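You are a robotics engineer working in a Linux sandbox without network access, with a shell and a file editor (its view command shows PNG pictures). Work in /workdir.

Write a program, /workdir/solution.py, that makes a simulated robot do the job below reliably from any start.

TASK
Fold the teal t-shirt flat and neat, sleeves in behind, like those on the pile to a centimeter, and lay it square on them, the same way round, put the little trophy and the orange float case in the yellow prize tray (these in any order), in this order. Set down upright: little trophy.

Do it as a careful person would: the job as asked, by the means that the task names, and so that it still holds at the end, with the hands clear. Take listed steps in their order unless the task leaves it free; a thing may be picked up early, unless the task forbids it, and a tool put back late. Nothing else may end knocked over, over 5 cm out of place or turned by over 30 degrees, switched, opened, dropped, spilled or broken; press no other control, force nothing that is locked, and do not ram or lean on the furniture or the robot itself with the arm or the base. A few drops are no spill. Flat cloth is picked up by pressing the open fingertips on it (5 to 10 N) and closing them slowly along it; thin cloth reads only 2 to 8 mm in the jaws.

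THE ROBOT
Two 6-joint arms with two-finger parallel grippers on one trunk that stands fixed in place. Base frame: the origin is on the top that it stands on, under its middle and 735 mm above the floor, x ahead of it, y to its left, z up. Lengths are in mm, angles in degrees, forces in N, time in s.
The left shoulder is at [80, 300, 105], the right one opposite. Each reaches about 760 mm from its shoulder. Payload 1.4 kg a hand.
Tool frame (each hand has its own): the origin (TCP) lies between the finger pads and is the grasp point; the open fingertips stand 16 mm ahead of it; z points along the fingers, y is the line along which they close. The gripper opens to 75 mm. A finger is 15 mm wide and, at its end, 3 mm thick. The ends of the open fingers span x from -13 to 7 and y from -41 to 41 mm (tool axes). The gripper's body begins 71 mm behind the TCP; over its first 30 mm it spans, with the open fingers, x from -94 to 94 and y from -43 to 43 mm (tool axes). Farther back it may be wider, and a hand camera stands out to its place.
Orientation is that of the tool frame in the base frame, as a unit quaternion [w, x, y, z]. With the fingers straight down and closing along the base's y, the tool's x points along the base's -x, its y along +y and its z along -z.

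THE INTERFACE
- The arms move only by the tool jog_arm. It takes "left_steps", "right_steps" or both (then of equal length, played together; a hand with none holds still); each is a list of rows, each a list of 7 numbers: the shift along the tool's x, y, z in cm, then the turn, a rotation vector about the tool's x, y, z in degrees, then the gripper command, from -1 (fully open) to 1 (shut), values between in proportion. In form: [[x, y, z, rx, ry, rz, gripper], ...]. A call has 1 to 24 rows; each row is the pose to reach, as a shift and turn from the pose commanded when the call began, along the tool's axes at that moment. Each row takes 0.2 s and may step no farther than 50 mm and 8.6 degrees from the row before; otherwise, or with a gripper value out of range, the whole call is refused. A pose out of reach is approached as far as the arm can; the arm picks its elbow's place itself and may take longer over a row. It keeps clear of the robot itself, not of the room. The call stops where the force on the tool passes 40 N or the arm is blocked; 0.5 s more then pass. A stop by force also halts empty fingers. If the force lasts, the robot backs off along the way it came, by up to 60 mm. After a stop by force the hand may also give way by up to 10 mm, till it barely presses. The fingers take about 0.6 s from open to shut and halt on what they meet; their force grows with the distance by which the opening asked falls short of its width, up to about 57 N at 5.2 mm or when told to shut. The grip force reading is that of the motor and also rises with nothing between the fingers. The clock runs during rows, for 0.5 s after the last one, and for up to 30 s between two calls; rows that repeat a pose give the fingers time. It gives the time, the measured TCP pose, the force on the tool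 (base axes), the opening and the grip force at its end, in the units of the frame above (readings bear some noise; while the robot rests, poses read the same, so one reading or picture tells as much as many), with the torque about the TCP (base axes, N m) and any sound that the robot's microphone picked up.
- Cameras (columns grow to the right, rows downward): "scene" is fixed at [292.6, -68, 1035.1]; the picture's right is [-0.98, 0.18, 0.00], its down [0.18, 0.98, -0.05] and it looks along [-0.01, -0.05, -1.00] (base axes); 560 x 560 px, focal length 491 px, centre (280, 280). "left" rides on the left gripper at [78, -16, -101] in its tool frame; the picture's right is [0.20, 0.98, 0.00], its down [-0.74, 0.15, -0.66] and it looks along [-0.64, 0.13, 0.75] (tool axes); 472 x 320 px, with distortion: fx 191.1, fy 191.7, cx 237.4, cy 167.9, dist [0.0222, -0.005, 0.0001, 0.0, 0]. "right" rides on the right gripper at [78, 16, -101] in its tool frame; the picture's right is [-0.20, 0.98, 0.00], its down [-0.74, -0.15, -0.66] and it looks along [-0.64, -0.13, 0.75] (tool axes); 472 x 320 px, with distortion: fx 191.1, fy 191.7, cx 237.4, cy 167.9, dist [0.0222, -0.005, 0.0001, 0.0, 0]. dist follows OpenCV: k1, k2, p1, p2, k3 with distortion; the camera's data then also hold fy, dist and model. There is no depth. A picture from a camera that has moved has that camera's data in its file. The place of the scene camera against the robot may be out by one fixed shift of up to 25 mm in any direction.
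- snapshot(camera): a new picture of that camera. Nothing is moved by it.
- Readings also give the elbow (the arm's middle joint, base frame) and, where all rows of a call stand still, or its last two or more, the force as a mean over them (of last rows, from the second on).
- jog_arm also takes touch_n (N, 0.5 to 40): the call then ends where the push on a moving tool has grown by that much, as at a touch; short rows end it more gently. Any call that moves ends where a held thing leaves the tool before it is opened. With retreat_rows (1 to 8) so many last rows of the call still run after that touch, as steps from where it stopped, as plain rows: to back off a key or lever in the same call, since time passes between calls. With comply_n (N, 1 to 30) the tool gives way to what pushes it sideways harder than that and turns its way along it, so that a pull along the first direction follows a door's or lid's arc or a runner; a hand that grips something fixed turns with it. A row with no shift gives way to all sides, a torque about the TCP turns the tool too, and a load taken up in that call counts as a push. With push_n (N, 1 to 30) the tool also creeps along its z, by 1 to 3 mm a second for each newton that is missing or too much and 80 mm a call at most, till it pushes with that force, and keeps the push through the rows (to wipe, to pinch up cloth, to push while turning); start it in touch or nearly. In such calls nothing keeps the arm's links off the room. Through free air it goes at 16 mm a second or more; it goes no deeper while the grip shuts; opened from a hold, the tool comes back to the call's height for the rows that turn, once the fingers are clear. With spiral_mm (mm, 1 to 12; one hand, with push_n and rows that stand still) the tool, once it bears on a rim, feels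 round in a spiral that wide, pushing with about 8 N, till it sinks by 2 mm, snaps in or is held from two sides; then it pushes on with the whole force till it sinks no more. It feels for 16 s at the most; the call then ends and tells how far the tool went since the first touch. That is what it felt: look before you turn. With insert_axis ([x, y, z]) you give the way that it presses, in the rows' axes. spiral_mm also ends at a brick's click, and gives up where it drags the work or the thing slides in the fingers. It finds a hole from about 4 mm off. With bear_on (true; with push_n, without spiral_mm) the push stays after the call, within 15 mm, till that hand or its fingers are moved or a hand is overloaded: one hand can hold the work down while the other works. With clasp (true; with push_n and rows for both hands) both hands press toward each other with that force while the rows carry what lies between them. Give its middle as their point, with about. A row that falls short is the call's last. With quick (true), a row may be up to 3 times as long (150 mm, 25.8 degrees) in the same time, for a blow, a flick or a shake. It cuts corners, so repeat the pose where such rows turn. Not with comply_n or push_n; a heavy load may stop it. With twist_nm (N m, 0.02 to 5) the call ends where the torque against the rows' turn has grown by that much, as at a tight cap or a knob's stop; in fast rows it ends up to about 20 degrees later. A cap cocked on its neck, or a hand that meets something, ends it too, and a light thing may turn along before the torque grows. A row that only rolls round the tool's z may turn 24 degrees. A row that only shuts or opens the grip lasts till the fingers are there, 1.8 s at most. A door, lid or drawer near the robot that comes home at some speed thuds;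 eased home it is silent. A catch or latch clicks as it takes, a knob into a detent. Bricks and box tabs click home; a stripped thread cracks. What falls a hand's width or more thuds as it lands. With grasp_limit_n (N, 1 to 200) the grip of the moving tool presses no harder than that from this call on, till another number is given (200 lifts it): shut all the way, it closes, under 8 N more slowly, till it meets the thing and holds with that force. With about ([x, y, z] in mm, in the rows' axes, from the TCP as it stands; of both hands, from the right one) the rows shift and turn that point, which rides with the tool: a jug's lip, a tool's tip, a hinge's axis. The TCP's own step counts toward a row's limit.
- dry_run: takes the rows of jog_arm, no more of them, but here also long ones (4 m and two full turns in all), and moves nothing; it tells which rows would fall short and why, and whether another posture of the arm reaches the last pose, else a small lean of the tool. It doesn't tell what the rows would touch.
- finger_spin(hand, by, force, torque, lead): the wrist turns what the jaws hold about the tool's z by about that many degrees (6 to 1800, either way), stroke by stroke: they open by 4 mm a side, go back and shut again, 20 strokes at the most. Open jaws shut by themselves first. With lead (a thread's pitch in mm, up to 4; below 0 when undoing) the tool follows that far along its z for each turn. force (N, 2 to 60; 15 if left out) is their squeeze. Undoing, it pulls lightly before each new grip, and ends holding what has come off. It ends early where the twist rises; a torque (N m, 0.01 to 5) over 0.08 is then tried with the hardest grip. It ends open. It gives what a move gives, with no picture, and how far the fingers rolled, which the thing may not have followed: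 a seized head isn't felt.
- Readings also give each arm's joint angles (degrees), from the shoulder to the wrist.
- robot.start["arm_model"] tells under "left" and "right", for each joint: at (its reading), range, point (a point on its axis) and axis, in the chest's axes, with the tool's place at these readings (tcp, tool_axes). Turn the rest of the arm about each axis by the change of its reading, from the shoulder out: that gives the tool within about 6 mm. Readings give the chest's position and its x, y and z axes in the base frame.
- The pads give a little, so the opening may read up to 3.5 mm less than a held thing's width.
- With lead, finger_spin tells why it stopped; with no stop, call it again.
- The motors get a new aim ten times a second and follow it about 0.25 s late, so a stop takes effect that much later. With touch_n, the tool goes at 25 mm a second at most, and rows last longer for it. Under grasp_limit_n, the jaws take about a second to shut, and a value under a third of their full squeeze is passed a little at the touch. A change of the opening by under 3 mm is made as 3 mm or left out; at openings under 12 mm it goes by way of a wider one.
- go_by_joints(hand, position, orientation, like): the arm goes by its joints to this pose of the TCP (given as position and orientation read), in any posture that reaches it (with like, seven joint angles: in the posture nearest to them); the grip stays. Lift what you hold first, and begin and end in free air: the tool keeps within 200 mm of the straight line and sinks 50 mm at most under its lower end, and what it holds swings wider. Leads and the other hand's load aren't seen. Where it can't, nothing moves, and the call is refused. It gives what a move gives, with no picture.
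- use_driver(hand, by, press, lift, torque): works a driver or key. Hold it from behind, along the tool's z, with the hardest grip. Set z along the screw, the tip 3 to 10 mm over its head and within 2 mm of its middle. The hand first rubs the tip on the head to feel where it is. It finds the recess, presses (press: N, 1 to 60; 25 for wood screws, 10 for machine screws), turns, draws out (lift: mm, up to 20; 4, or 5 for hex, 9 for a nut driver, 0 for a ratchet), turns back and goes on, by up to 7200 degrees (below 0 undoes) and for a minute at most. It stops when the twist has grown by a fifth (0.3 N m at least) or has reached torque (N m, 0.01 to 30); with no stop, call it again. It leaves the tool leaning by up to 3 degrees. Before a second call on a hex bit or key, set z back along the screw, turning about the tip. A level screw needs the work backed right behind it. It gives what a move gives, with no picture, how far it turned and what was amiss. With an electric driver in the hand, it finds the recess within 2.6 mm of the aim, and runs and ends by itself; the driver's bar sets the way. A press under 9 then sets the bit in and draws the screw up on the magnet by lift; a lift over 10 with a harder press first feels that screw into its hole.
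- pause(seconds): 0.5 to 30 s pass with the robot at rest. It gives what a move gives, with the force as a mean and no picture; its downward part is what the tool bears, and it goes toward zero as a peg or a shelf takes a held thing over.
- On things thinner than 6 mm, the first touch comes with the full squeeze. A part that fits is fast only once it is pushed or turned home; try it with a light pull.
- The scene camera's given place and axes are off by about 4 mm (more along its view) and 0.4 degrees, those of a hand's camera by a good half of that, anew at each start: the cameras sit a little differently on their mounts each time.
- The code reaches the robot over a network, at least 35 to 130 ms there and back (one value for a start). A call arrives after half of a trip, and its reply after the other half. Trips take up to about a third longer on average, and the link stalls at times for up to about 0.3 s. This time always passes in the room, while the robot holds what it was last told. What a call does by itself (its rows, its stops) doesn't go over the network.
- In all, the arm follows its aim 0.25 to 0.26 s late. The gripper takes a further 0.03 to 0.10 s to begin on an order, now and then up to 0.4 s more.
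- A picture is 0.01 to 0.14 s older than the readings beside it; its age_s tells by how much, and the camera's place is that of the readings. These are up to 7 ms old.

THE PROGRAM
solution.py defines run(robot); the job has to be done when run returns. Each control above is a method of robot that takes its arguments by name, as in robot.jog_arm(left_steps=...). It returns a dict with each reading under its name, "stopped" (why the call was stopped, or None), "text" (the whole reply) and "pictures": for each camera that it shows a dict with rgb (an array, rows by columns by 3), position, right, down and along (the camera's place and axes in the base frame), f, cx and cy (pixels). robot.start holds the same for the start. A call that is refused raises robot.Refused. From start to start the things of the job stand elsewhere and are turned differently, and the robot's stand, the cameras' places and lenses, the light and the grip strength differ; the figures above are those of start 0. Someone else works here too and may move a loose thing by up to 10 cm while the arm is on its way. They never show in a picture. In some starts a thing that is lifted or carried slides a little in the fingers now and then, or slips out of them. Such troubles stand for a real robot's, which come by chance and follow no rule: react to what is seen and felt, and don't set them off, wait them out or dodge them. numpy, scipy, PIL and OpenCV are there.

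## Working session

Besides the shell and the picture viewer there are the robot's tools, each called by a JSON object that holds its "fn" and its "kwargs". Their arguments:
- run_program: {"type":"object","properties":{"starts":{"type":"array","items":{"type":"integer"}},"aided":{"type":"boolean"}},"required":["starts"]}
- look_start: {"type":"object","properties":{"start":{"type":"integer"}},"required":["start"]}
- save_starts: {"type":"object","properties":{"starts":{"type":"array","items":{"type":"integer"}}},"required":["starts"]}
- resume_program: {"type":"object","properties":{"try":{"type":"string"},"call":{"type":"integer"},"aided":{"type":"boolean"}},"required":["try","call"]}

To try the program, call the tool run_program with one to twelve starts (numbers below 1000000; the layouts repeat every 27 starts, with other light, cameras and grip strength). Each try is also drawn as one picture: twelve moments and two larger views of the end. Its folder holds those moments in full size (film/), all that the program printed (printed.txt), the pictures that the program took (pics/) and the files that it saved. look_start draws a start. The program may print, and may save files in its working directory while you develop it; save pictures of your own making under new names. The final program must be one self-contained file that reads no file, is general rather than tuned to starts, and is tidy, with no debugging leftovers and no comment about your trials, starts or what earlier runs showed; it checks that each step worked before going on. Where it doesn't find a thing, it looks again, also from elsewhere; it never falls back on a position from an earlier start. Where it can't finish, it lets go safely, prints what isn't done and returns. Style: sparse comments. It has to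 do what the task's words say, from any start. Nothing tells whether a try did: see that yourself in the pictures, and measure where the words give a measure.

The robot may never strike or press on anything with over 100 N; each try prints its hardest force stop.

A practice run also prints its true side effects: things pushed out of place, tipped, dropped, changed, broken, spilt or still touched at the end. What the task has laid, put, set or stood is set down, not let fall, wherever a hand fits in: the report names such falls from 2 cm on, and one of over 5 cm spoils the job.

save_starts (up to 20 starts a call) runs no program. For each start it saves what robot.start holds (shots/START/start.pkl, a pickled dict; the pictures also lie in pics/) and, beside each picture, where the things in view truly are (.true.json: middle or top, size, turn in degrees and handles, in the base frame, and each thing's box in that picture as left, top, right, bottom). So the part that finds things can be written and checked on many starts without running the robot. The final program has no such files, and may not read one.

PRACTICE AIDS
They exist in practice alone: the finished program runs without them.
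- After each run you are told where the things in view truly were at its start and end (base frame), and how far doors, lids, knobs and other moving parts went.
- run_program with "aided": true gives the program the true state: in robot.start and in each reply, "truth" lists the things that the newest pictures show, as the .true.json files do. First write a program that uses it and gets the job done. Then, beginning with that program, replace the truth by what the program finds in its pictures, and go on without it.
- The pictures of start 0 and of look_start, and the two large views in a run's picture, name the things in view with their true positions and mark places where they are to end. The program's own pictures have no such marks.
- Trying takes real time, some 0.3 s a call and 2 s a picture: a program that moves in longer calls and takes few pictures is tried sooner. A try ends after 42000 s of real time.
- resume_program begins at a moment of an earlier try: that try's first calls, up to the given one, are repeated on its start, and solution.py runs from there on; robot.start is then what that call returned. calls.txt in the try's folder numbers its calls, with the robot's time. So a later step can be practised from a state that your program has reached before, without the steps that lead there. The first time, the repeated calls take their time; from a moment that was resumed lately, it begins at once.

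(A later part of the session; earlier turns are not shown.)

```bash
cd /workdir; cat dev/src/d_find.py dev/src/g_main.py
```

```text
TRAY, TROPHY, CASE = 'yellow prize tray', 'little trophy', 'orange float case'
SIZES = {TRAY: (100, 130, 28), TROPHY: (34, 34, 52), CASE: (50, 34, 22)}
LEAST_FIT = {TRAY: 0.45, TROPHY: 0.15, CASE: 0.45}
TRAY_FLOOR = 4.0


def unit(deg):
    return rot(Z, deg)[:2, 0]


def block(length, width, low, high):
    return np.array([(a * length / 2, b * width / 2, z) for a in (1, -1) for b in (1, -1) for z in (low, high)], float)


def cone(*rings):
    return np.array([[*(r * unit(deg)), z] for r, z in rings for deg in range(0, 360, 30)])


# Convex parts, each with its colour; later ones hide earlier ones.
SHAPES = {TRAY: [('yellow', np.vstack([block(100, 118, 2, 28), block(88, 130, 2, 28)]))],
          TROPHY: [('black', block(34, 34, 0, 10)), ('gold', cone((7, 11), (3, 27))), ('gold', cone((7, 27), (12, 36), (14.5, 52)))],
          CASE: [('orange', block(50, 34, 0, 22)), ('white', block(42, 26, 22, 22))]}


def ramp(x, low, high):
    return np.clip((x - low) / (high - low), 0, 1)


def colour_votes(view, near):
    """For each colour, how much each pixel speaks for it (up to 1) or against it (down to -1)."""
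    around = view.project(with_z([near[:2] + r * unit(deg) for r in (30, 50, 80, 110) for deg in range(0, 360, 10)], 0))
    seen = view.sees(around)
    shade = view.light / np.percentile(view.sample(view.light, around[seen]) if seen.sum() > 9 else view.light, 60)
    r, g, b = np.moveaxis(view.rgb / (view.light[..., None] + 10), -1, 0)
    warm, red, dark = ramp(r - b, 0.28, 0.5), ramp(r - g, 0.14, 0.28), ramp(shade, 0.75, 0.45)
    bright = ramp(shade, 1.0, 1.15)
    votes = dict(yellow=2 * warm * ramp(r - g, 0.32, 0.22) - 1 + np.maximum(dark, red) * (1 - warm * ramp(r - g, 0.32, 0.22)),
                 orange=2 * red * ramp(shade, 0.45, 0.7) * ramp(r - g, 0.65, 0.5) - 1,
                 white=(1 - np.maximum(red, warm)) * (0.3 + 0.7 * bright - 1.3 * dark) - 0.5 * np.maximum(red, warm),
                 black=2 * dark * (1 - warm * ramp(view.light, 25, 60)) - 1,
                 gold=1.5 * np.maximum(warm, ramp(shade, 1.15, 1.35)) - 1 + 0.7 * dark * (1 - warm))
    return {colour: (vote * view.free).astype(np.float32) for colour, vote in votes.items()}


def fit_score(looks, parts, pose, floor, halo=0.0):
    """How well the pictures agree with the parts at a pose; with `halo`, like colours all round count against it."""
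    total = weight = 0.0
    for view, votes in looks:
        corners = [view.project(np.c_[placed(pose, part[:, :2]), part[:, 2] + floor]) for _, part in parts]
        low = np.clip(np.vstack(corners).min(0) - 6, 0, view.light.shape[::-1]).astype(int)
        high = np.clip(np.vstack(corners).max(0) + 7, 0, view.light.shape[::-1]).astype(int)
        if np.any(high - low < 4):
            continue
        window = np.s_[low[1]:high[1], low[0]:high[0]]
        labels = np.zeros((high - low)[::-1], np.uint8)
        for k, uv in enumerate(corners):
            cv2.fillConvexPoly(labels, cv2.convexHull(np.round((uv - low) * 16).astype(np.int32)), k + 1, shift=4)
        scale = (np.linalg.norm(view.pos - with_z(pose, 0)) / view.f[0]) if halo else view.pos[2] / view.f[0]
        total += scale * sum(votes[colour][window][labels == k + 1].sum() for k, (colour, _) in enumerate(parts))
        if halo:
            rim = (cv2.dilate(labels, np.ones((9, 9))) > 0) & (cv2.dilate(labels, np.ones((3, 3))) == 0)
            total -= scale * halo * np.maximum(votes[parts[0][0]][window][rim], 0).sum()
            weight += scale * max(view.free[window][labels > 0].sum(), 0.4 * np.sum(labels > 0))
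    return total / max(weight, 1) if halo else total


def climb(score, pose, steps):
    best = score(pose)
    for step in steps:
        for _ in range(12):
            tried = [pose + step * way for way in np.vstack([np.eye(3), -np.eye(3)]) * [1, 1, 2]]
            values = [score(other) for other in tried]
            if max(values) <= best:
                break
            best, pose = max(values), tried[np.argmax(values)]
    return best, pose


def locate(views, name, near, span, floor=0.0, parts=None):
    """The pose of a thing within `span` of a place, and how well it fits, up to 1."""
    parts = parts or SHAPES[name]
    looks = [(view, colour_votes(view, near)) for view in views]
    xs, ys = (at + np.arange(-span - 60, span + 61, 2.0) for at in near[:2])
    colour, size = parts[0][0], min(SIZES[name][:2])
    tops = [view.top_view(votes[colour], xs, ys, floor + parts[0][1][:, 2].mean()) for view, votes in looks]
    hits = sum(np.maximum(top, 0) * seen for top, seen in tops)
    spots = (cv2.GaussianBlur(hits, (0, 0), size / 6) - cv2.GaussianBlur(hits, (0, 0), size / 2.5))[30:-30, 30:-30]
    peaks = np.argwhere((spots == cv2.dilate(spots, np.ones((13, 13)))) & (spots > 0.25 * spots.max()))
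    found = [(-1.0, np.array(near, float))]

    def score(pose):
        return fit_score(looks, parts, pose, floor)

    steps = size / 3 * np.arange(-1.5, 2)
    for i, j in sorted(peaks + 30, key=lambda peak: -spots[tuple(peak - 30)])[:6]:
        starts = [np.array([xs[i] + dx, ys[j] + dy, yaw]) for dx in steps for dy in steps for yaw in range(0, 180, 30)]
        rough = max((climb(score, pose, [size / 8]) for pose in sorted(starts, key=score)[-6:]), key=lambda fit: fit[0])
        pose = climb(score, rough[1], [2, 1, 0.5])[1]
        found.append((fit_score(looks, parts, pose, floor, halo=1.0), pose))
    fit, pose = max(found, key=lambda fit: fit[0])
    return pose, fit


def search(bot, name, scene):
    """Finds a thing in the scene picture, or else with the right hand's camera from several places."""
    views = [scene]
    for tip in ([330, -330, 170], [300, -150, 170], [280, -450, 170], None):
        pose, fit = locate(views[-1:], name, np.array([400, -330, 0.0]), 300)
        log('search', name, pose, round(fit, 2), 'true', truth_of(name))  #D
        if FAKE: pose, fit = truth_of(name), 1  #D
        if fit > LEAST_FIT[name] or tip is None:
            break
        bot.travel(bot.right, tip, tool_axes(bearing(tip[:2] - bot.right.base), 15))
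        views.append(bot.look(bot.right))
    if len(views) > 1:
        bot.park(bot.right)
    return pose if fit > LEAST_FIT[name] else None


def survey(bot):
    scene = bot.scene()
    keep(scene, 'S_survey')  #D
    found = {name: search(bot, name, scene) for name in SIZES}
    return {name: pose for name, pose in found.items() if pose is not None}


def clearance(points, boxes):
    """The least gap between the points and the upright boxes (pose, size); below zero where they overlap."""
    gaps = [np.inf]
    for pose, size in boxes:
        beyond = np.abs(local(pose, points)) - np.array(size[:2]) / 2
        if np.shape(points)[-1] == 3:
            beyond = np.c_[beyond, points[:, 2] - size[2]]
        gaps.append((np.linalg.norm(np.maximum(beyond, 0), axis=-1) + np.minimum(beyond.max(-1), 0)).min())
    return min(gaps)


# The outline of a t-shirt of the pile, with its collar toward -u.
PACKET = np.array([(-99.5, 0), (-101, 20), (-105, 35), (-110, 50), (-99, 62), (-90, 89), (-78, 92.5), (90, 91), (108, 76), (112.5, 20)])
PACKET = np.vstack([PACKET, PACKET[:0:-1] * [1, -1]])
PILE_SIZE = np.array([224.0, 186.0, 42.0])


def packet_views(bot, pose, top):
    """Pictures from above the collar and both sides of a folded t-shirt whose top is that high."""
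    arm, views = bot.left, []
    for u, v, heading in ((30, -45, 90), (-70, 0, 0), (30, 45, -90)):
        tip = with_z(placed(pose, [u, v]), max(top + 80, 115))
        outward = bearing(tip[:2] - arm.base)
        bot.travel(arm, tip, tool_axes(outward, 0, np.clip(wrapped(pose[2] + heading - outward), -100, 100)))
        views.append(bot.look(arm))
        keep(views[-1], 'l_packet')  #D
    bot.park(arm)
    return views


def spot_packet(views, guess, z, span, turned):
    grid = np.arange(-span, span + 1, 4.0)
    return match_outline(views, PACKET, z, guess[2] + np.arange(-turned, turned + 1, 3), guess[0] + grid, guess[1] + grid)


def find_pile(bot, shirt):
    views = []
    for tip in ([230, 350, 175], [330, 440, 150], [350, 290, 150], [200, 440, 175]):
        bot.travel(bot.left, tip, tool_axes(bearing(tip[:2] - bot.left.base), 10))
        views.append(bot.look(bot.left))
        keep(views[-1], 'l_first')  #D
        for part in (OUTLINE[:, 0] < 190, np.abs(OUTLINE[:, 1]) < 170):
            views[-1].hide(with_z(placed(shirt, OUTLINE[part]), CLOTH_Z))
        score, pile = spot_packet(views, np.array([400, 400, 0]), 27, 300, 36)
        log('pile?', pile, score / len(views))  #D
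        if FAKE: return true_pile()  #D
        if len(views) > 1 and score > 0.8:
            pile, share = fit_pose(packet_views(bot, pile, PILE_SIZE[2]) + views, pile, *edge_points(PACKET, 5), (8, 27), (24, 14, 10))
            log('pile', pile, share, 'true', true_pile())  #D
            if share > 0.25:
                return pile
    raise Trouble('the pile of t-shirts was not found')


def slope(at, edge):
    seen = np.isfinite(edge)
    return theilslopes(edge[seen], at[seen])[0]


def measure_packet(views, pose, z):
    """The pose of the box round a folded t-shirt, and its length and width; NaN for a length that isn't seen."""
    us, vs = np.arange(-75, 96, 5.0), np.arange(-70, 71, 4.0)
    for reach in (24, 18):
        left, right = (side_line(views, pose, us, v, z, reach) for v in (95, -95))
        fold, collar = end_line(views, pose, 112, vs, 1, z, reach), end_line(views, pose, -104, vs, -1, z, reach)
        if min(np.isfinite(edge).sum() for edge in (left, right, collar)) < 8:
            raise Trouble('the edges of the folded t-shirt were not seen')
        low = np.array([np.nanpercentile(collar, 3), np.nanpercentile(right, 15)])
        size = np.array([np.nanpercentile(fold, 85) if np.isfinite(fold).sum() > 7 else np.nan, np.nanpercentile(left, 85)]) - low
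        pose = np.r_[placed(pose, low + np.where(np.isnan(size), PILE_SIZE[:2], size) / 2),
                     pose[2] + np.degrees(slope(us, left) + slope(us, right)) / 2]
    return pose, size


def find_print(views, near, z):
    """The middle of the yellow print, in space, and the bearing across it; None if it isn't wholly seen."""
    xs, ys = (at + np.arange(-110, 111, 1.5) for at in near[:2])
    H, g, slants = np.diag([0, 0, 0.1]), 0.1 * z * Z, []
    for view in views:
        top, seen = view.top_view(colour_votes(view, near)['yellow'] - view.teal.clip(0, 1), xs, ys, z)
        count, labels, stats, _ = cv2.connectedComponentsWithStats((top > 0.4).astype(np.uint8))
        blob = labels == 1 + np.argmax(stats[1:, cv2.CC_STAT_AREA]) if count > 1 else labels > 0
        if 500 < blob.sum() < 1500 and seen[cv2.dilate(blob.astype(np.uint8), np.ones((5, 5))) > 0].all():
            i, j = np.nonzero(blob)
            (a, b), (_, c) = np.cov(xs[i], ys[j])
            slants.append(near[2] + wrapped(np.degrees(np.arctan2(2 * b, a - c)) / 2 - 90 - near[2], 180))
            ray = np.array([xs[i].mean(), ys[j].mean(), z]) - view.pos
            across = np.eye(3) - np.outer(ray, ray) / (ray @ ray)
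            H, g = H + across, g + across @ view.pos
    log('print', slants, np.linalg.solve(H, g) if slants else None)  #D
    return np.r_[np.linalg.solve(H, g)[:2], np.mean(slants)] if slants else None


CARRY_Z = 40.0


def finger_points(tip, R, gap):
    """Points along the edges of both fingers."""
    edges = np.linspace(FINGER[:4] * [0.8, 0.6, 1] - [0, 0, 3], FINGER[4:], 8).reshape(-1, 3) + [0, gap / 2, 0] - TIP
    return np.vstack([edges, edges * [1, -1, 1]]) @ R.T + tip


def way_around(a, b, obstacle, room=70):
    """The places from a to b, by a detour where the straight line comes too near the obstacle."""
    def nearest(places):
        line = np.vstack([np.linspace(p, q, 30) for p, q in zip([a] + places, places)])
        return np.linalg.norm(line - obstacle, axis=1).min()

    ways = [[b]] + [[obstacle + r * unit(deg), b] for r in (85, 110, 140) for deg in range(0, 360, 20)]
    room = min(room, *(np.linalg.norm(p - obstacle) - 2 for p in (a, b)))
    return min(ways, key=lambda way: 20 * max(0, room - nearest(way)) + np.linalg.norm(np.diff([a] + way, axis=0), axis=1).sum())


def choose_grasp(arm, name, pose, others):
    """The axes and the width for gripping a small thing low down, leaning as little as may be."""
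    tip, options = with_z(pose, 2), []
    outward = bearing(tip[:2] - arm.base)
    for quarter in range(4):
        heading, width = pose[2] + 90 * quarter, SIZES[name][1 - quarter % 2]
        for lean in range(0, 51, 3) if abs(wrapped(heading - outward)) < 100 else []:
            R = tool_axes(heading, lean)
            if arm.reaches(tip + (CARRY_Z + 6) * Z, R) and not arm.cramped(tip, R):
                room = clearance(finger_points(tip, R, width + 24), others)
                options.append((lean + 0.4 * width + 0.1 * abs(wrapped(heading - outward)) + 5 * max(0, 10 - room), R, width))
                break
    if not options:
        raise Trouble(f'the {name} is out of reach')
    return min(options, key=lambda option: option[0])[1:]


def look_closely(bot, arm, name, near, floor=0.0):
    view = bot.look(arm)
    pose, fit = locate([view], name, near, 110, floor)
    keep(view, 'r_close_' + name.split()[-1]); log('close', name, pose, round(fit, 2), 'true', truth_of(name))  #D
    if FAKE: return np.array(near)  #D
    if fit < LEAST_FIT[name]:
        raise Trouble(f'the {name} is not where it was')
    return pose


def pick(bot, arm, name, pose, others):
    """Grips a small thing low down and lifts it; tells where the fingers were and how wide it is."""
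    for _ in range(5):
        R, width = choose_grasp(arm, name, pose, others)
        gap = min(75, width + 30)
        if np.linalg.norm(arm.aim.tip[:2] - pose[:2]) > 1 and arm.aim.tip[2] < 80:
            bot.move({arm: [arm.aim.but(tip=with_z(arm.aim.tip, 85))]})
        bot.travel(arm, with_z(pose, 85), R)
        bot.move({arm: [arm.aim.but(gap=gap)] * 2})
        seen = look_closely(bot, arm, name, pose)
        moved, pose = np.linalg.norm(seen[:2] - pose[:2]), seen
        if moved > 15:
            continue
        R, width = choose_grasp(arm, name, pose, others)
        gap = min(75, width + 30)
        for z in (64, 36):
            bot.move({arm: [Aim(with_z(pose, z), R, gap, 0)]})
            bot.trim([arm])
        seen = look_closely(bot, arm, name, pose)
        moved, pose = np.linalg.norm(seen[:2] - pose[:2]), seen
        if moved < 8:
            break
    else:
        raise Trouble(f'the {name} did not stay in its place')
    bot.move({arm: [Aim(with_z(pose, 18), R, gap, 0)]})
    bot.trim([arm])
    bot.move({arm: [Aim(with_z(pose, 5), R, gap, 0), Aim(with_z(pose, 2), R, gap, 1.5)]})
    grip = Aim(with_z(pose, bot.where(arm)[0][2] + 1), R, gap, 0)
    bot.move({arm: [grip]})
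    for _ in range(4):
        before = bot.opening(arm)
        bot.move({arm: [grip.but(gap=0)] * 4}, grasp_limit_n=20)
        if before - bot.opening(arm) < 1:
            break
    grip = grip.but(tip=with_z(pose, bot.where(arm)[0][2]), gap=0)
    log('grip', name, grip.tip, 'gap', bot.opening(arm), 'tilt', np.degrees(np.arccos(-R[2, 2])))  #D
    if FAKE: bot.read[arm.name + '_finger_gap'] = width  #D
    if not width - 4.5 < bot.opening(arm) < width + 3:
        raise Trouble(f'the {name} was not gripped squarely')
    bot.move({arm: [grip.shifted(10 * Z), grip.shifted(CARRY_Z * Z)]}, step=15)
    return grip, width


def choose_slot(arm, name, grip, width, tray, others):
    """Where in the tray to set a thing down, and the hand's axes there."""
    inside = np.array(SIZES[TRAY][:2]) / 2 - 4
    length = sum(SIZES[name][:2]) - width
    body = block(length, width, 0, SIZES[name][2]) @ rot(Z, bearing(grip.R[:2, 1]) + 90).T
    fingers = finger_points(grip.tip[2] * Z, grip.R, width + 10)
    options = []
    for angle in range(-180, 180, 10):
        shape = np.vstack([body, fingers]) @ rot(Z, angle).T + TRAY_FLOOR * Z
        for along in (-34, -28, -22, 22, 28, 34):
            slot = with_z(placed(tray, [0, along]), 0)
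            points = shape + slot
            room = min((inside - np.abs(local(tray, points[points[:, 2] < 31]))).min(), clearance(points, others))
            off = abs(wrapped(bearing(grip.R[:2, 1]) + angle - 90 - bearing(slot[:2] - arm.base)))
            options.append((0.05 * off - min(room, 11) - 0.03 * abs(along) - 0.01 * arm.distance(slot) * (name == TROPHY), room, slot, angle))
    for _, room, slot, angle in sorted(options, key=lambda option: option[0]):
        R = rot(Z, angle) @ grip.R
        if room > 2 and not arm.cramped(slot, R) and all(arm.reaches(slot + z * Z, R) for z in (5, CARRY_Z + 6)):
            return slot, R
    raise Trouble(f'no place for the {name} was found in the tray')


def put_in_tray(bot, name, found):
    arm, tray = bot.right, found[TRAY]
    others = [(found[other], SIZES[other]) for other in found if other not in (name, TRAY)]
    grip, width = pick(bot, arm, name, found[name], others + [(tray, SIZES[TRAY])])
    for _ in range(4):
        slot, R = choose_slot(arm, name, grip, width, tray, others)
        start, goal = arm.aim, Aim(with_z(slot, grip.tip[2] + CARRY_Z), R, 0, 0)
        places = way_around(start.tip[:2], slot[:2], found[TROPHY][:2]) if name == CASE and TROPHY in found else [slot]
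        bot.move({arm: [start.toward(goal, (k + 1) / len(places)).but(tip=with_z(xy, goal.tip[2])) for k, xy in enumerate(places)]}, step=30)
        if FAKE: bot.read[arm.name + '_finger_gap'] = width  #D
        if abs(bot.opening(arm) - width) > 6:
            raise Trouble(f'the {name} slipped out of the fingers')
        seen, fit = locate([bot.look(arm), bot.scene()], TRAY, tray, 110)
        peek(bot, arm, 'tray'); log('tray', seen, fit, 'true', truth_of(TRAY), 'slot', local(truth_of(TRAY), slot))  #D
        if fit < LEAST_FIT[TRAY] or np.linalg.norm(seen[:2] - tray[:2]) < 8:
            break
        tray = seen
    for z in (CARRY_Z - 4, 16):
        bot.trim([arm])
        bot.move({arm: [goal.but(tip=with_z(slot, grip.tip[2] + z))]})
    bot.move({arm: [goal.but(tip=with_z(slot, grip.tip[2] + TRAY_FLOOR + 3)), goal.but(tip=with_z(slot, grip.tip[2] + TRAY_FLOOR - 1), press=2)]}, step=6)
    rest = goal.but(tip=with_z(slot, bot.where(arm)[0][2] + 1))
    log('set', bot.where(arm)[0] - with_z(slot, grip.tip[2]), bot.opening(arm))  #D
    bot.move({arm: [rest, rest.but(gap=width + 8), rest.but(gap=width + 8)]})
    bot.move({arm: [rest.shifted(z * Z, gap=width + wider) for z, wider in ((6, 10), (14, 16), (40, 16), (85, 16))]}, step=25)
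    peek(bot, arm, 'set')  #D
    bot.park(arm)


def in_tray(found, name):
    return name in found and TRAY in found and np.all(np.abs(local(found[TRAY], found[name])) < np.array(SIZES[TRAY][:2]) / 2 - 15)


def fill_tray(bot):
    for attempt in range(8):
        found = survey(bot)
        left = [name for name in (TROPHY, CASE) if not in_tray(found, name)]
        if FAKE: left = [TROPHY, CASE][attempt:]  #D
        ready = [name for name in left if name in found and TRAY in found]
        if attempt == 7 or not ready:
            break
        try:
            put_in_tray(bot, min(ready, key=lambda name: bot.right.distance(found[name])), found)
        except Trouble as trouble:
            log('trouble', trouble)  #D
            withdraw(bot, 60)
    if left:
        raise Trouble('not seen standing in the tray: ' + ', '.join(left))


def withdraw(bot, gap):
    """Sets down what the hands hold, opens them and takes them away."""
    for arm in bot.arms:
        for _ in range(2):
            try:
                bot.adopt(arm, arm.aim.gap)
                if arm.aim.tip[2] < 190:
                    wide = max(gap, bot.opening(arm))
                    bot.move({arm: [arm.aim.shifted(z * Z, gap=wide) for z in (1, 2, 3, max(10, 95 - arm.aim.tip[2]))]})
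                bot.park(arm)
                break
            except (Trouble, bot.robot.Refused):
                continue


def do_shirt(bot):
    pose = calibrate(bot)
    save_cal(bot)  #D
    pile = find_pile(bot, pose)
    pole = [(np.array([0, 0, deg]), (92, 38, 999)) for deg in range(0, 180, 45)]
    things = [(at, SIZES[name]) for name, at in survey(bot).items()] + pole + [(pile, PILE_SIZE + [6, 16, 0])]
    stack(bot, fold(bot, pose, things), pile, things)


def run(robot):
    P.update(**eval(variant(robot)))  #D
    bot = Bot(robot)
    for job, step in (('the t-shirt', do_shirt), ('the prize tray', fill_tray)):
        try:
            step(bot)
        except (Trouble, robot.Refused) as trouble:
            print(f'Not done, {job}: {trouble}')
            withdraw(bot, 30)
```

```bash
cd /workdir; cat dev/src/b_view.py; cat dev/dbg.py dev/build.py dev/e15.py dev/e16.py
```

```text
# Half of the open shirt's outline: (along from the neck, across from the middle).
HALF = np.array([(0, 0), (-1.5, 21), (-6.5, 40), (-16.5, 53.7), (-5.3, 65), (25, 140.6), (54, 198.5),
                 (87.3, 252.3), (97.5, 260.2), (187.3, 204.3), (169.5, 166.8), (436, 166.5)])
OUTLINE = np.vstack([HALF, HALF[:0:-1] * [1, -1]])
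PLATE_HOLES = np.array([(40, 210), (80, 210), (40, 250), (80, 250)], float)
CLOTH_Z = 2.0


class View:
    """A picture with its camera."""

    def __init__(self, pic):
        self.rgb = pic['rgb']
        self.pos = np.array(pic['position'], float)
        self.R = Rotation.from_matrix(np.array([pic['right'], pic['down'], pic['along']]).T).as_matrix()
        self.f = np.array([pic['f'], pic.get('fy', pic['f'])])
        self.c = np.array([pic['cx'], pic['cy']]) - 0.5
        self.k = pic['dist'][:2] if 'dist' in pic else (0.0, 0.0)
        f = self.rgb.astype(np.float32)
        self.light = f.max(-1)
        self.teal = (np.minimum(f[..., 1], 1.1 * f[..., 2]) - f[..., 0]) / (self.light + 12)
        self.free = np.ones(self.light.shape, np.float32)

    def moved(self, d):
        view = copy.copy(self)
        view.pos = self.pos + d[:3]
        view.R = turn(d[3:]) @ self.R
        return view

    def project(self, points):
        Q = (np.asarray(points, float) - self.pos) @ self.R
        xy = Q[..., :2] / np.maximum(Q[..., 2:], 1e-3)
        r2 = np.minimum((xy ** 2).sum(-1, keepdims=True), 4)
        return self.c + self.f * xy * (1 + self.k[0] * r2 + self.k[1] * r2 ** 2)

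    def rays(self, uv):
        xy = xd = (np.asarray(uv, float) - self.c) / self.f
        for _ in range(4):
            r2 = (xy ** 2).sum(-1, keepdims=True)
            xy = xd / (1 + self.k[0] * r2 + self.k[1] * r2 ** 2)
        return np.concatenate([xy, np.ones_like(xy[..., :1])], -1) @ self.R.T

    def ground(self, uv, z):
        d = self.rays(uv)
        return self.pos + d * ((z - self.pos[2]) / np.minimum(d[..., 2], -1e-3))[..., None]

    def sees(self, uv):
        h, w = self.light.shape
        inside = (uv[..., 0] > 2) & (uv[..., 0] < w - 3) & (uv[..., 1] > 2) & (uv[..., 1] < h - 3)
        return inside & (self.sample(self.free, uv) > 0.5)

    def hide(self, corners):
        cv2.fillConvexPoly(self.free, cv2.convexHull(np.round(self.project(corners)).astype(np.int32)), 0)

    def sample(self, img, uv):
        return map_coordinates(img, [uv[..., 1], uv[..., 0]], order=1, mode='nearest')

    def top_view(self, img, xs, ys, z, pose=np.zeros(3)):
        grid = np.stack(np.meshgrid(xs, ys, indexing='ij'), -1)
        uv = self.project(with_z(placed(pose, grid), z)).astype(np.float32)
        return cv2.remap(img, uv[..., 0], uv[..., 1], cv2.INTER_LINEAR), self.sees(uv)


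def edge_points(poly, step, skip=3.0):
    """Points along a polygon, and their outward normals."""
    following = np.roll(poly, -1, 0)
    way = np.sign(np.sum(poly[:, 0] * following[:, 1] - poly[:, 1] * following[:, 0]))
    points, normals = [], []
    for a, b in zip(poly, following):
        length = np.linalg.norm(b - a)
        if length > 2 * skip + 1:
            d = (b - a) / length
            for s in np.linspace(skip, length - skip, max(2, int(length / step))):
                points.append(a + s * d)
                normals.append(way * np.array([d[1], -d[0]]))
    return np.array(points), np.array(normals)


def outline_at(pose, poly, step):
    points, normals = edge_points(poly, step)
    return placed(pose, points), placed(np.r_[0, 0, pose[2]], normals)


def find_edges(view, points, normals, z, reach):
    """Pixels where cloth gives way to bare table, searched along the normals."""
    s = np.linspace(-reach, reach, int(4 * reach) + 1)
    uv = view.project(with_z(points[:, None] + s[:, None] * normals[:, None], np.reshape(z, (-1, 1))))
    teal, light = view.sample(view.teal, uv), view.sample(view.light, uv)
    ok = view.sees(uv).all(1)
    found = np.zeros((len(points), 2))
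    for i in np.flatnonzero(ok):
        t = teal[i]
        lo, hi = np.percentile(t, [10, 90])
        level = (hi + lo) / 2
        steps = np.flatnonzero((t[:-1] >= level) & (t[1:] < level))
        ok[i] = hi > 0.22 and hi - lo > 0.2 and len(steps) > 0
        if ok[i]:
            k = steps[np.argmin(np.abs(s[steps]))]
            ok[i] = np.median(light[i, k + 1:]) > 0.62 * np.median(light[i, :k + 1])
            found[i] = uv[i, k] + (uv[i, k + 1] - uv[i, k]) * (t[k] - level) / (t[k] - t[k + 1])
    return found, ok


def find_holes(view):
    """The bolt holes of the arms' base plates: their true places and their pixels."""
    ring = cv2.circle(np.zeros((15, 15), np.uint8), (7, 7), 7, 1, 1)
    grey = view.rgb.mean(-1).astype(np.float32)
    true, seen = [], []
    for side in (1, -1):
        holes = PLATE_HOLES * [1, side]
        xs, ys = np.arange(-10, 131.0), side * 230 + np.arange(-70, 71.0)
        top, valid = view.top_view(grey, xs, ys, 0)
        top = np.log(top + 10)
        spot = cv2.GaussianBlur(top, (0, 0), 1.5) - cv2.dilate(cv2.GaussianBlur(top, (0, 0), 1.0), ring)
        spot[cv2.erode(valid.astype(np.uint8), np.ones((15, 15))) == 0] = 0
        near = np.clip(cv2.dilate(spot, np.ones((3, 3))), 0, 0.2)
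        score = near[:-40, :-40] + near[40:, :-40] + near[:-40, 40:] + near[40:, 40:]
        i, j = np.unravel_index(np.argmax(score), score.shape)
        for hole in holes if score[i, j] > 0.4 else []:
            a, b = i + int(hole[0] - 40), j + int(hole[1] - holes[:, 1].min())
            if min(a, b) >= 5 and max(a, b) <= 135 and near[a, b] > 0.08:
                patch = top[a - 5:a + 6, b - 5:b + 6]
                w = np.maximum(patch - (np.median(patch) + patch.max()) / 2, 0)
                xy = np.array([w.sum(1) @ xs[a - 5:a + 6], w.sum(0) @ ys[b - 5:b + 6]]) / w.sum()
                true.append(hole)
                seen.append(view.project(with_z(xy, 0)))
    return np.reshape(true, (-1, 2)), np.reshape(seen, (-1, 2))


def match_outline(views, poly, z, yaws, xs, ys):
    """The pose, to a few millimetres, at which a teal outline fits the pictures best."""
    res = xs[1] - xs[0]
    vote = np.zeros((len(xs), len(ys)), np.float32)
    for view in views:
        teal, seen = view.top_view(view.teal, xs, ys, z)
        light, _ = view.top_view(view.light, xs, ys, z)
        vote += np.where(teal > 0.25, 1.0, np.where(light > 70, -1.0, 0.0)) * seen
    half = int(np.linalg.norm(poly, axis=1).max() / res) + 5
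    vote = np.pad(vote, half)
    best = -np.inf, None
    for yaw in yaws:
        corners = placed(np.array([0, 0, yaw]), poly) / res + half
        mask = cv2.fillPoly(np.zeros((2 * half + 1,) * 2, np.uint8), [np.round(corners[:, ::-1]).astype(np.int32)], 1)
        rim = cv2.dilate(mask, np.ones((7, 7))) - mask
        score = cv2.matchTemplate(vote, mask.astype(np.float32) - rim, cv2.TM_CCORR) / mask.sum()
        i, j = np.unravel_index(np.argmax(score), score.shape)
        if score[i, j] > best[0]:
            best = score[i, j], np.array([xs[i], ys[j], yaw])
    return best


def calibrate_scene(view):
    """The scene camera's error and the open shirt's pose, from the plates' holes and the shirt's outline."""
    holes, hole_px = find_holes(view)
    score, pose = match_outline([view], OUTLINE, CLOTH_Z, range(-40, 41, 2), np.arange(0, 800, 4.0), np.arange(-520, 480, 4.0))
    if score < 0.5:
        raise Trouble('the open t-shirt was not found')
    x = np.r_[np.zeros(6), pose]
    for reach in (14, 7, 6):
        found, ok = find_edges(view.moved(x[:6]), *outline_at(x[6:], OUTLINE, 8), CLOTH_Z, reach)

        def misfit(x):
            moved = view.moved(x[:6])
            points, normals = outline_at(x[6:], OUTLINE, 8)
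            edge = ((moved.ground(found[ok], CLOTH_Z)[:, :2] - points[ok]) * normals[ok]).sum(1)
            return np.r_[edge / 1.5, (moved.ground(hole_px, 0)[:, :2] - holes).ravel() / 0.5, x[:3] / 14, x[3:6] / 0.35]

        x = least_squares(misfit, x, loss='soft_l1').x
    return x[:6], x[6:]


def edge_misfit(view, found, points, normals, z):
    """Pixels between found edge points and the edge as it should appear."""
    a = view.project(with_z(points, z))
    along = view.project(with_z(points + normals[:, ::-1] * [1, -1], z)) - a
    along /= np.linalg.norm(along, axis=1)[:, None] + 1e-9
    return (found - a)[:, 0] * along[:, 1] - (found - a)[:, 1] * along[:, 0]


def calibrate_arm(arm, shots, shirt):
    """Fits the arm's errors to its camera's pictures (view, joint angles) of the open shirt."""
    points, normals = outline_at(shirt, OUTLINE, 7)
    # Each picture may also be off by itself, as the joints stick and slip.
    own = np.r_[[0.8] * 3, [0.15] * 3]
    spread = np.r_[arm.SPREAD, np.tile(own, len(shots))]
    bases = [np.hstack([arm.error_basis(q, view.pos), np.kron(np.eye(len(shots))[i], np.eye(6))])
             for i, (view, q) in enumerate(shots)]
    usual = np.r_[arm.USUAL, np.zeros(6 * len(shots))]
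    x = usual.copy()
    for reach in (32, 32, 24, 16, 10, 6, 5):
        edges = [find_edges(view.moved(A @ x), points, normals, CLOTH_Z, reach) for (view, _), A in zip(shots, bases)]
        for _ in range(4):
            H, g, fitting = np.diag(spread ** -2.0), (usual - x) / spread ** 2, 0
            for (view, _), A, (found, ok) in zip(shots, bases, edges):
                miss = np.array([edge_misfit(view.moved(A @ x + d), found[ok], points[ok], normals[ok], CLOTH_Z)
                                 for d in np.vstack([np.zeros(6), 0.01 * np.eye(6)])])
                J = (miss[1:] - miss[0]).T / 0.01 @ A
                weight = 1.5 / (1 + (miss[0] * 6 / reach) ** 2)
                H += J.T @ (weight[:, None] * J)
                g -= J.T @ (weight * miss[0])
                fitting += np.sum(np.abs(miss[0]) < 1)
            x += np.linalg.solve(H, g)
    arm.errors = x[:len(arm.SPREAD)]
    return fitting


def edge_offsets(views, points, normals, z, reach):
    """How far the cloth's edge lies outside each point; NaN where it isn't seen.

    A thick edge has two heights: its outline is the lower one from outside and the upper one from above the cloth."""
    total, weight = np.zeros((2, len(points)))
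    for view in views:
        slant = ((view.pos[:2] - points) * normals).sum(1) / view.pos[2]
        height = np.where(slant > 0, np.min(z), np.max(z))
        found, ok = find_edges(view, points, normals, height, reach)
        trust = ok / (1 + (view.pos[2] / view.f[0]) ** 2 + (slant * (3 + 0.3 * np.ptp(z))) ** 2)
        total += trust * np.where(ok, ((view.ground(found, height)[:, :2] - points) * normals).sum(1), 0)
        weight += trust
    return total / np.where(weight > 0, weight, np.nan)


def fit_pose(views, pose, points, normals, z, reaches=(20, 12, 6, 5)):
    """The pose at which edge points of a thing's own frame fit the pictures, and the share of them that do."""
    pose = np.array(pose, float)
    J = np.c_[normals, np.radians(points[:, 0] * normals[:, 1] - points[:, 1] * normals[:, 0])]
    for reach in reaches:
        at, out = placed(pose, points), placed(np.r_[0, 0, pose[2]], normals)
        off = edge_offsets(views, at, out, z, reach)
        seen = np.isfinite(off)
        d = least_squares(lambda d: np.r_[J[seen] @ d - off[seen], 0.02 * d], np.zeros(3), loss='soft_l1').x
        pose = np.r_[placed(pose, d[:2]), pose[2] + d[2]]
    return pose, np.mean(np.abs(np.nan_to_num(off, nan=99) - J @ d) < 2.5)


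def side_line(views, pose, us, v, z, reach=24):
    """The v of a lengthwise edge at each u, near the given v."""
    points = placed(pose, np.c_[us, np.full(len(us), v)])
    normals = np.tile(placed(np.r_[0, 0, pose[2]], [0, np.sign(v)]), (len(us), 1))
    return v + np.sign(v) * edge_offsets(views, points, normals, z, reach)


def end_line(views, pose, u, vs, way, z, reach=24):
    """The u of a crosswise edge at each v, near the given u; `way` is the side of the bare table."""
    points = placed(pose, np.c_[np.full(len(vs), u), vs])
    normals = np.tile(placed(np.r_[0, 0, pose[2]], [way, 0]), (len(vs), 1))
    return u + way * edge_offsets(views, points, normals, z, reach)


import json, os, pickle, time
np.set_printoptions(precision=1, suppress=True, linewidth=200)
T0 = time.time()
LAST = {}


def log(*a):
    with open('log.txt', 'a') as f:
        print(f'[{time.time() - T0:.0f}]', *a, file=f)


_check = Bot.check
def check(self, arms):
    for arm in arms:
        tip, R = self.where(arm)
        log(f" t={self.read['t']:.1f} {arm.name[0]} aim={arm.aim[0]} d={tip - arm.aim[0]} dr={turn_vector(R @ arm.aim.R.T)} F={np.array(self.read[arm.name + '_ft_force'])} gap={self.opening(arm)} gf={self.read[arm.name + '_gripper_force']}", self.read['stopped'] or '')
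        with open('joints.txt', 'a') as f:
            print(json.dumps([arm.name, arm.asked[2].tolist(), self.joints(arm).tolist(), self.read[arm.name + '_ft_force'], tip.tolist(), arm.aim[0].tolist(), self.read[arm.name + '_moment']]), file=f)
    if self.read['stopped'] or 'reach' in self.read['text'] or 'short' in self.read['text']:
        log([l for l in self.read['text'].split('\n') if 'reach' in l or 'stop' in l or 'short' in l])
    _check(self, arms)
Bot.check = check


def snapshot(self, camera):
    r = self.robot.snapshot(camera=camera)
    LAST['truth'] = r.get('truth', [])
    for t in LAST['truth']:
        if 'centre' in t: LAST.setdefault('all', {})[t['name'] + str(t['name'].startswith('folded') and t['centre'][2] > 20)] = t
    return View(r['pictures'][camera])
Bot.snapshot = snapshot


def keep(view, tag):
    LAST['k'] = LAST.get('k', 0) + 1
    os.makedirs('v', exist_ok=True)
    name = f"v/{LAST['k']:02d}_{tag}"
    cv2.imwrite(name + '.png', view.rgb[:, :, ::-1])
    pickle.dump(dict(pos=view.pos, R=view.R, f=view.f, c=view.c, k=view.k, truth=LAST.get('truth'), all=LAST.get('all'), free=view.free > 0), open(name + '.pkl', 'wb'))
    log('pic', name)
    return view


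def true_shirt():
    return [t for t in LAST['truth'] if t['name'] == 'teal t-shirt'][0]


def show(bot, tag, view=None):
    keep(view or bot.scene(), 'S_' + tag)
    try:
        t = true_shirt()
        log(tag, {k: t[k] for k in t if k not in ('name', 'box', 'corners')})
    except IndexError:
        pass


def peek(bot, arm, tag):
    keep(bot.look(arm), arm.name[0] + '_' + tag)


def true_frame(side):
    t = true_shirt()
    k = 0 if side > 0 else 1
    seen = np.array([t['neck'], t['own_corners'][k], t['own_corners'][3 - k]])[:, :2]
    model = np.array([(0, 0), (434, 166.5 * side), (88, 252 * side)])
    return least_squares(lambda x: (placed(x, model) - seen).ravel(), np.r_[seen[0], 0]).x


def variant(robot):
    return VAR.get(round(float(robot.start['pictures']['scene']['f']), 1), '{}')


def save_cal(bot):
    pickle.dump((bot.scene_error, bot.left.errors, bot.right.errors), open('cal.pkl', 'wb'))
    log('cal', bot.scene_error, bot.left.errors, bot.right.errors)


FAKE = os.environ.get('FAKE')


def resume(robot, start, cal):
    first = robot.start
    robot.start = pickle.load(open(f'/workdir/shots/{start}/start.pkl', 'rb'))
    bot = Bot(robot)
    if not FAKE:
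        bot.scene_error, bot.left.errors, bot.right.errors = pickle.load(open(f'/workdir/runs/{cal}/cal.pkl', 'rb'))
    bot.read = robot.pause(seconds=0.5)
    for arm in bot.arms:
        bot.adopt(arm, 30)
        bot.park(arm)
    return bot


def nth():
    """How many tries have been made since the build."""
    return 0 if FAKE else max(int(d[:3]) for d in os.listdir('/workdir/runs') if os.path.exists(f'/workdir/runs/{d}/printed.txt')) - BUILT - 1


def truth_of(name):
    t = [t for t in LAST.get('all', {}).values() if t['name'] == name]
    if not t: return np.full(3, np.nan)
    t = max(t, key=lambda t: t['centre'][2])
    return np.r_[t['centre'][:2], t.get('yaw', 0)]


def true_pile():
    return truth_of('folded teal t-shirt') - [0, 0, 90]


def state(tag, frame):
    a = LAST.get('all', {})
    if 'teal t-shirtFalse' in a:
        t = a['teal t-shirtFalse']
        log('STATE', tag, 'centre', local(frame, t['centre']), 'neck', local(frame, t['neck']), 'top', t['top_z'], 'corners', local(frame, np.array(t['own_corners'])).ravel(),
            'pile', *[np.r_[local(frame, a[k]['centre']), a[k]['yaw'] - 90 - frame[2]] for k in ('folded teal t-shirtTrue', 'folded teal t-shirtFalse') if k in a])
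import os, sys, pickle, glob, re
# build.py final | build.py [experiment.py] start:variant ...
src=''.join(open(f).read() for f in sorted(glob.glob('/workdir/dev/src/*.py')))
args=sys.argv[1:]
if args==['final']:
    src=''.join(l for l in src.splitlines(True) if not l.rstrip().endswith('#D'))
    src=re.sub(r'\n{4,}','\n\n\n',src)
else:
    exp=open(args.pop(0)).read() if args and args[0].endswith('.py') else ''
    table={}
    for a in args:
        s,v=a.split(':',1)
        st=pickle.load(open(f'/workdir/shots/{s}/start.pkl','rb'))
        k=round(float(st['pictures']['scene']['f']),1); assert k not in table
        table[k]=v
    src+=open('/workdir/dev/dbg.py').read()+f'\nVAR={table}\nBUILT={max(int(d[:3]) for d in os.listdir("/workdir/runs"))}\n'+exp
compile(src,'solution.py','exec')
open('/workdir/solution.py','w').write(src)


def corners_log(bot, tag, pile, arm=None):
    keep(bot.scene(), 'S_' + tag)
    if FAKE: return
    t = LAST['all']['teal t-shirtFalse'] if 'teal t-shirtFalse' in LAST['all'] else None
    c = np.array(t['corners']); l = local(pile, c); o = np.argsort(bearing_all(l - l.mean(0)))
    log('CORN', tag, *np.round(np.c_[l, c[:, 2]][o]).astype(int), 'neck', np.round(np.r_[local(pile, t['neck']), t['neck'][2]]), 'hem', np.round(np.c_[local(pile, np.array(t['own_corners'][:2])), np.array(t['own_corners'])[:2, 2]]).ravel(), 'top', t['top_z'], 'pile', local(pile, true_pile()), round(true_pile()[2] - pile[2]))


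def bearing_all(l):
    return np.arctan2(l[:, 1], l[:, 0])


def transfer(bot, pose, size, pile, lean=25, carry=30, bite=26, along=4, slack=10, gap=40, path=None, du=0, twist=0, out=30):
    arm, left = bot.left, unit(pose[2] + 90)
    edge = placed(pose, [along, size[1] / 2])
    v0, v1 = local(pile, edge)[1] - bite, size[1] / 2 - bite + slack
    R = within_reach(arm, with_z(edge, 20), edge_axes(pose[2], lean))
    inner, down = with_z(edge - bite * left, 0), R[:, 1] * -np.sign(R[2, 1])
    def at(g, z, press=0):
        return Aim(inner + with_z(down, 0) * g / 2 + (z - down[2] * g / 2) * Z, R, g, press)
    bot.travel(arm, at(gap, 80).tip, R)
    for z in (55, 40):
        bot.move({arm: [at(gap, z)]})
        bot.trim([arm])
    bot.move({arm: [at(gap, 8), at(gap, 0, 3)]}, step=15)
    z = bot.where(arm)[0][2] - at(gap, 0).tip[2]
    log('edge down', local(pose, bot.where(arm)[0]), z)
    bot.move({arm: [at(g, min(z, 0), 6) for g in [*np.linspace(gap, 0, 7), 0, 0]]})
    peek(bot, arm, 'edge'); log('gap', bot.opening(arm), local(pose, bot.where(arm)[0])); corners_log(bot, 'edge', pile)
    v0, v1 = local(pile, bot.where(arm)[0])[1], local(pose, bot.where(arm)[0])[1] + slack
    for k, part in enumerate(path(v0, v1)):
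        bot.move({arm: [Aim(with_z(placed(pile, [along + du * (v1 - v) / (v1 - v0) * min(1, (v - v0) / 60), v]), z), edge_axes(pile[2] + twist, carry), 0, 0) for v, z in part]}, step=25)
        bot.trim([arm])
        peek(bot, arm, f'p{k}'); corners_log(bot, f'p{k}', pile)
    log('laid', local(pile, bot.where(arm)[0]), bot.where(arm)[0][2])
    let_go(bot, {arm: out * unit(pile[2] + 90)}, 24)
    corners_log(bot, 'end', pile)


def run(robot):
    bot = resume(robot, 7, '025_start7')
    bot.scene()
    pile = true_pile()
    pose, size = np.array([389.8, 120.4, -33.2]), np.array([220.2, 199.1])
    wig = lambda v, z, a=10, n=3: [(v + a, z), (v + a, z), (v - a, z), (v - a, z)] * n + [(v, z)]
    up = lambda v0, top: [(v0, 30), (v0 + 15, 100), (v0 + 55, top), (-50, top + 5)]
    high = lambda v0, v1: [up(v0, 150) + [(v1 - 60, 150)], [(v1 - 26, 112), (v1 - 10, 75), (v1 - 4, 56)], wig(v1, 54)]
    two = lambda v0, v1: [[(v0, 30), (v0 + 15, 100), (v0 + 55, 135), (-45, 140)], [(-28, 100), (-20, 58)], [(v1, 56)]]
    V = [dict(path=high), dict(path=two)][nth()]
    transfer(bot, pose, size, pile, **dict(dict(lean=10, bite=40, gap=54, slack=0, carry=20), **V))


def corners_log(bot, tag, pile, arm=None):
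    keep(bot.scene(), 'S_' + tag)
    if FAKE: return
    t = LAST['all']['teal t-shirtFalse'] if 'teal t-shirtFalse' in LAST['all'] else None
    c = np.array(t['corners']); l = local(pile, c); o = np.argsort(bearing_all(l - l.mean(0)))
    log('CORN', tag, *np.round(np.c_[l, c[:, 2]][o]).astype(int), 'neck', np.round(np.r_[local(pile, t['neck']), t['neck'][2]]), 'hem', np.round(np.c_[local(pile, np.array(t['own_corners'][:2])), np.array(t['own_corners'])[:2, 2]]).ravel(), 'top', t['top_z'], 'pile', local(pile, true_pile()), round(true_pile()[2] - pile[2]))


def bearing_all(l):
    return np.arctan2(l[:, 1], l[:, 0])


def grip_edge(bot, pose, edge_v, lean, push, gap, along=6, press=6):
    arm, left = bot.left, unit(pose[2] + 90)
    edge = placed(pose, [along, edge_v])
    R = within_reach(arm, with_z(edge, 20), edge_axes(pose[2], lean))
    down = R[:, 1] * -np.sign(R[2, 1])
    def at(inside, z, g=gap, press=0):
        return Aim(with_z(edge - inside * left, z) - down * g / 2, R, g, press)
    bot.travel(arm, at(-10, 70).tip, R)
    for z in (45, 32):
        bot.move({arm: [at(-10, z)]})
        bot.trim([arm])
    bot.move({arm: [at(-10, 8), at(-10, 0, press=2.5)]}, step=15)
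    z = bot.where(arm)[0][2] - at(0, 0).tip[2]
    bot.move({arm: [at(push, z, press=2.5)]}, step=8)
    log('edge down', local(pose, bot.where(arm)[0] + down * gap / 2), z, 'edge', edge_v)
    peek(bot, arm, 'pushed')
    bot.move({arm: [at(push, z, g, press) for g in [*np.linspace(gap, 0, 8), 0, 0]]})
    log('gap', bot.opening(arm), local(pose, bot.where(arm)[0]), bot.where(arm)[0][2] - z)


def run(robot):
    bot = resume(robot, 7, '025_start7')
    bot.scene()
    pile, arm = true_pile(), bot.left
    pose, size = np.array([389.8, 120.4, -33.2]), np.array([220.2, 199.1])
    goal = np.r_[placed(pile, [0, -285]), pile[2]]
    shove(bot, arm, pose, goal)
    pose = goal
    for lean, push, gap in [[(30, 8, 50), (42, 14, 48), (54, 20, 44)], [(54, 24, 44), (42, 20, 48), (22, 10, 54)]][nth()]:
        pose, size, _ = packet_on_table(bot, pose, False)
        v = np.nanmedian(side_line([bot.scene()], pose, np.arange(-15., 26, 4), 95, PACKET_Z)) if not FAKE else 95
        corners_log(bot, 'before', pose)
        grip_edge(bot, pose, v, lean, push, gap)
        start = arm.aim.but(press=0)
        up = Aim(with_z(placed(pose, [6, v - 40]), 95), edge_axes(pose[2], 50), 0, 0)
        bot.move({arm: [start.shifted(25 * Z), up]}, step=25)
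        peek(bot, arm, f'up{lean}'); corners_log(bot, f'up{lean}', pose)
        bot.move({arm: [start.shifted(with_z(10 * unit(pose[2] + 90), 14))]}, step=25)
        let_go(bot, {arm: 25 * unit(pose[2] + 90)}, 24)
```

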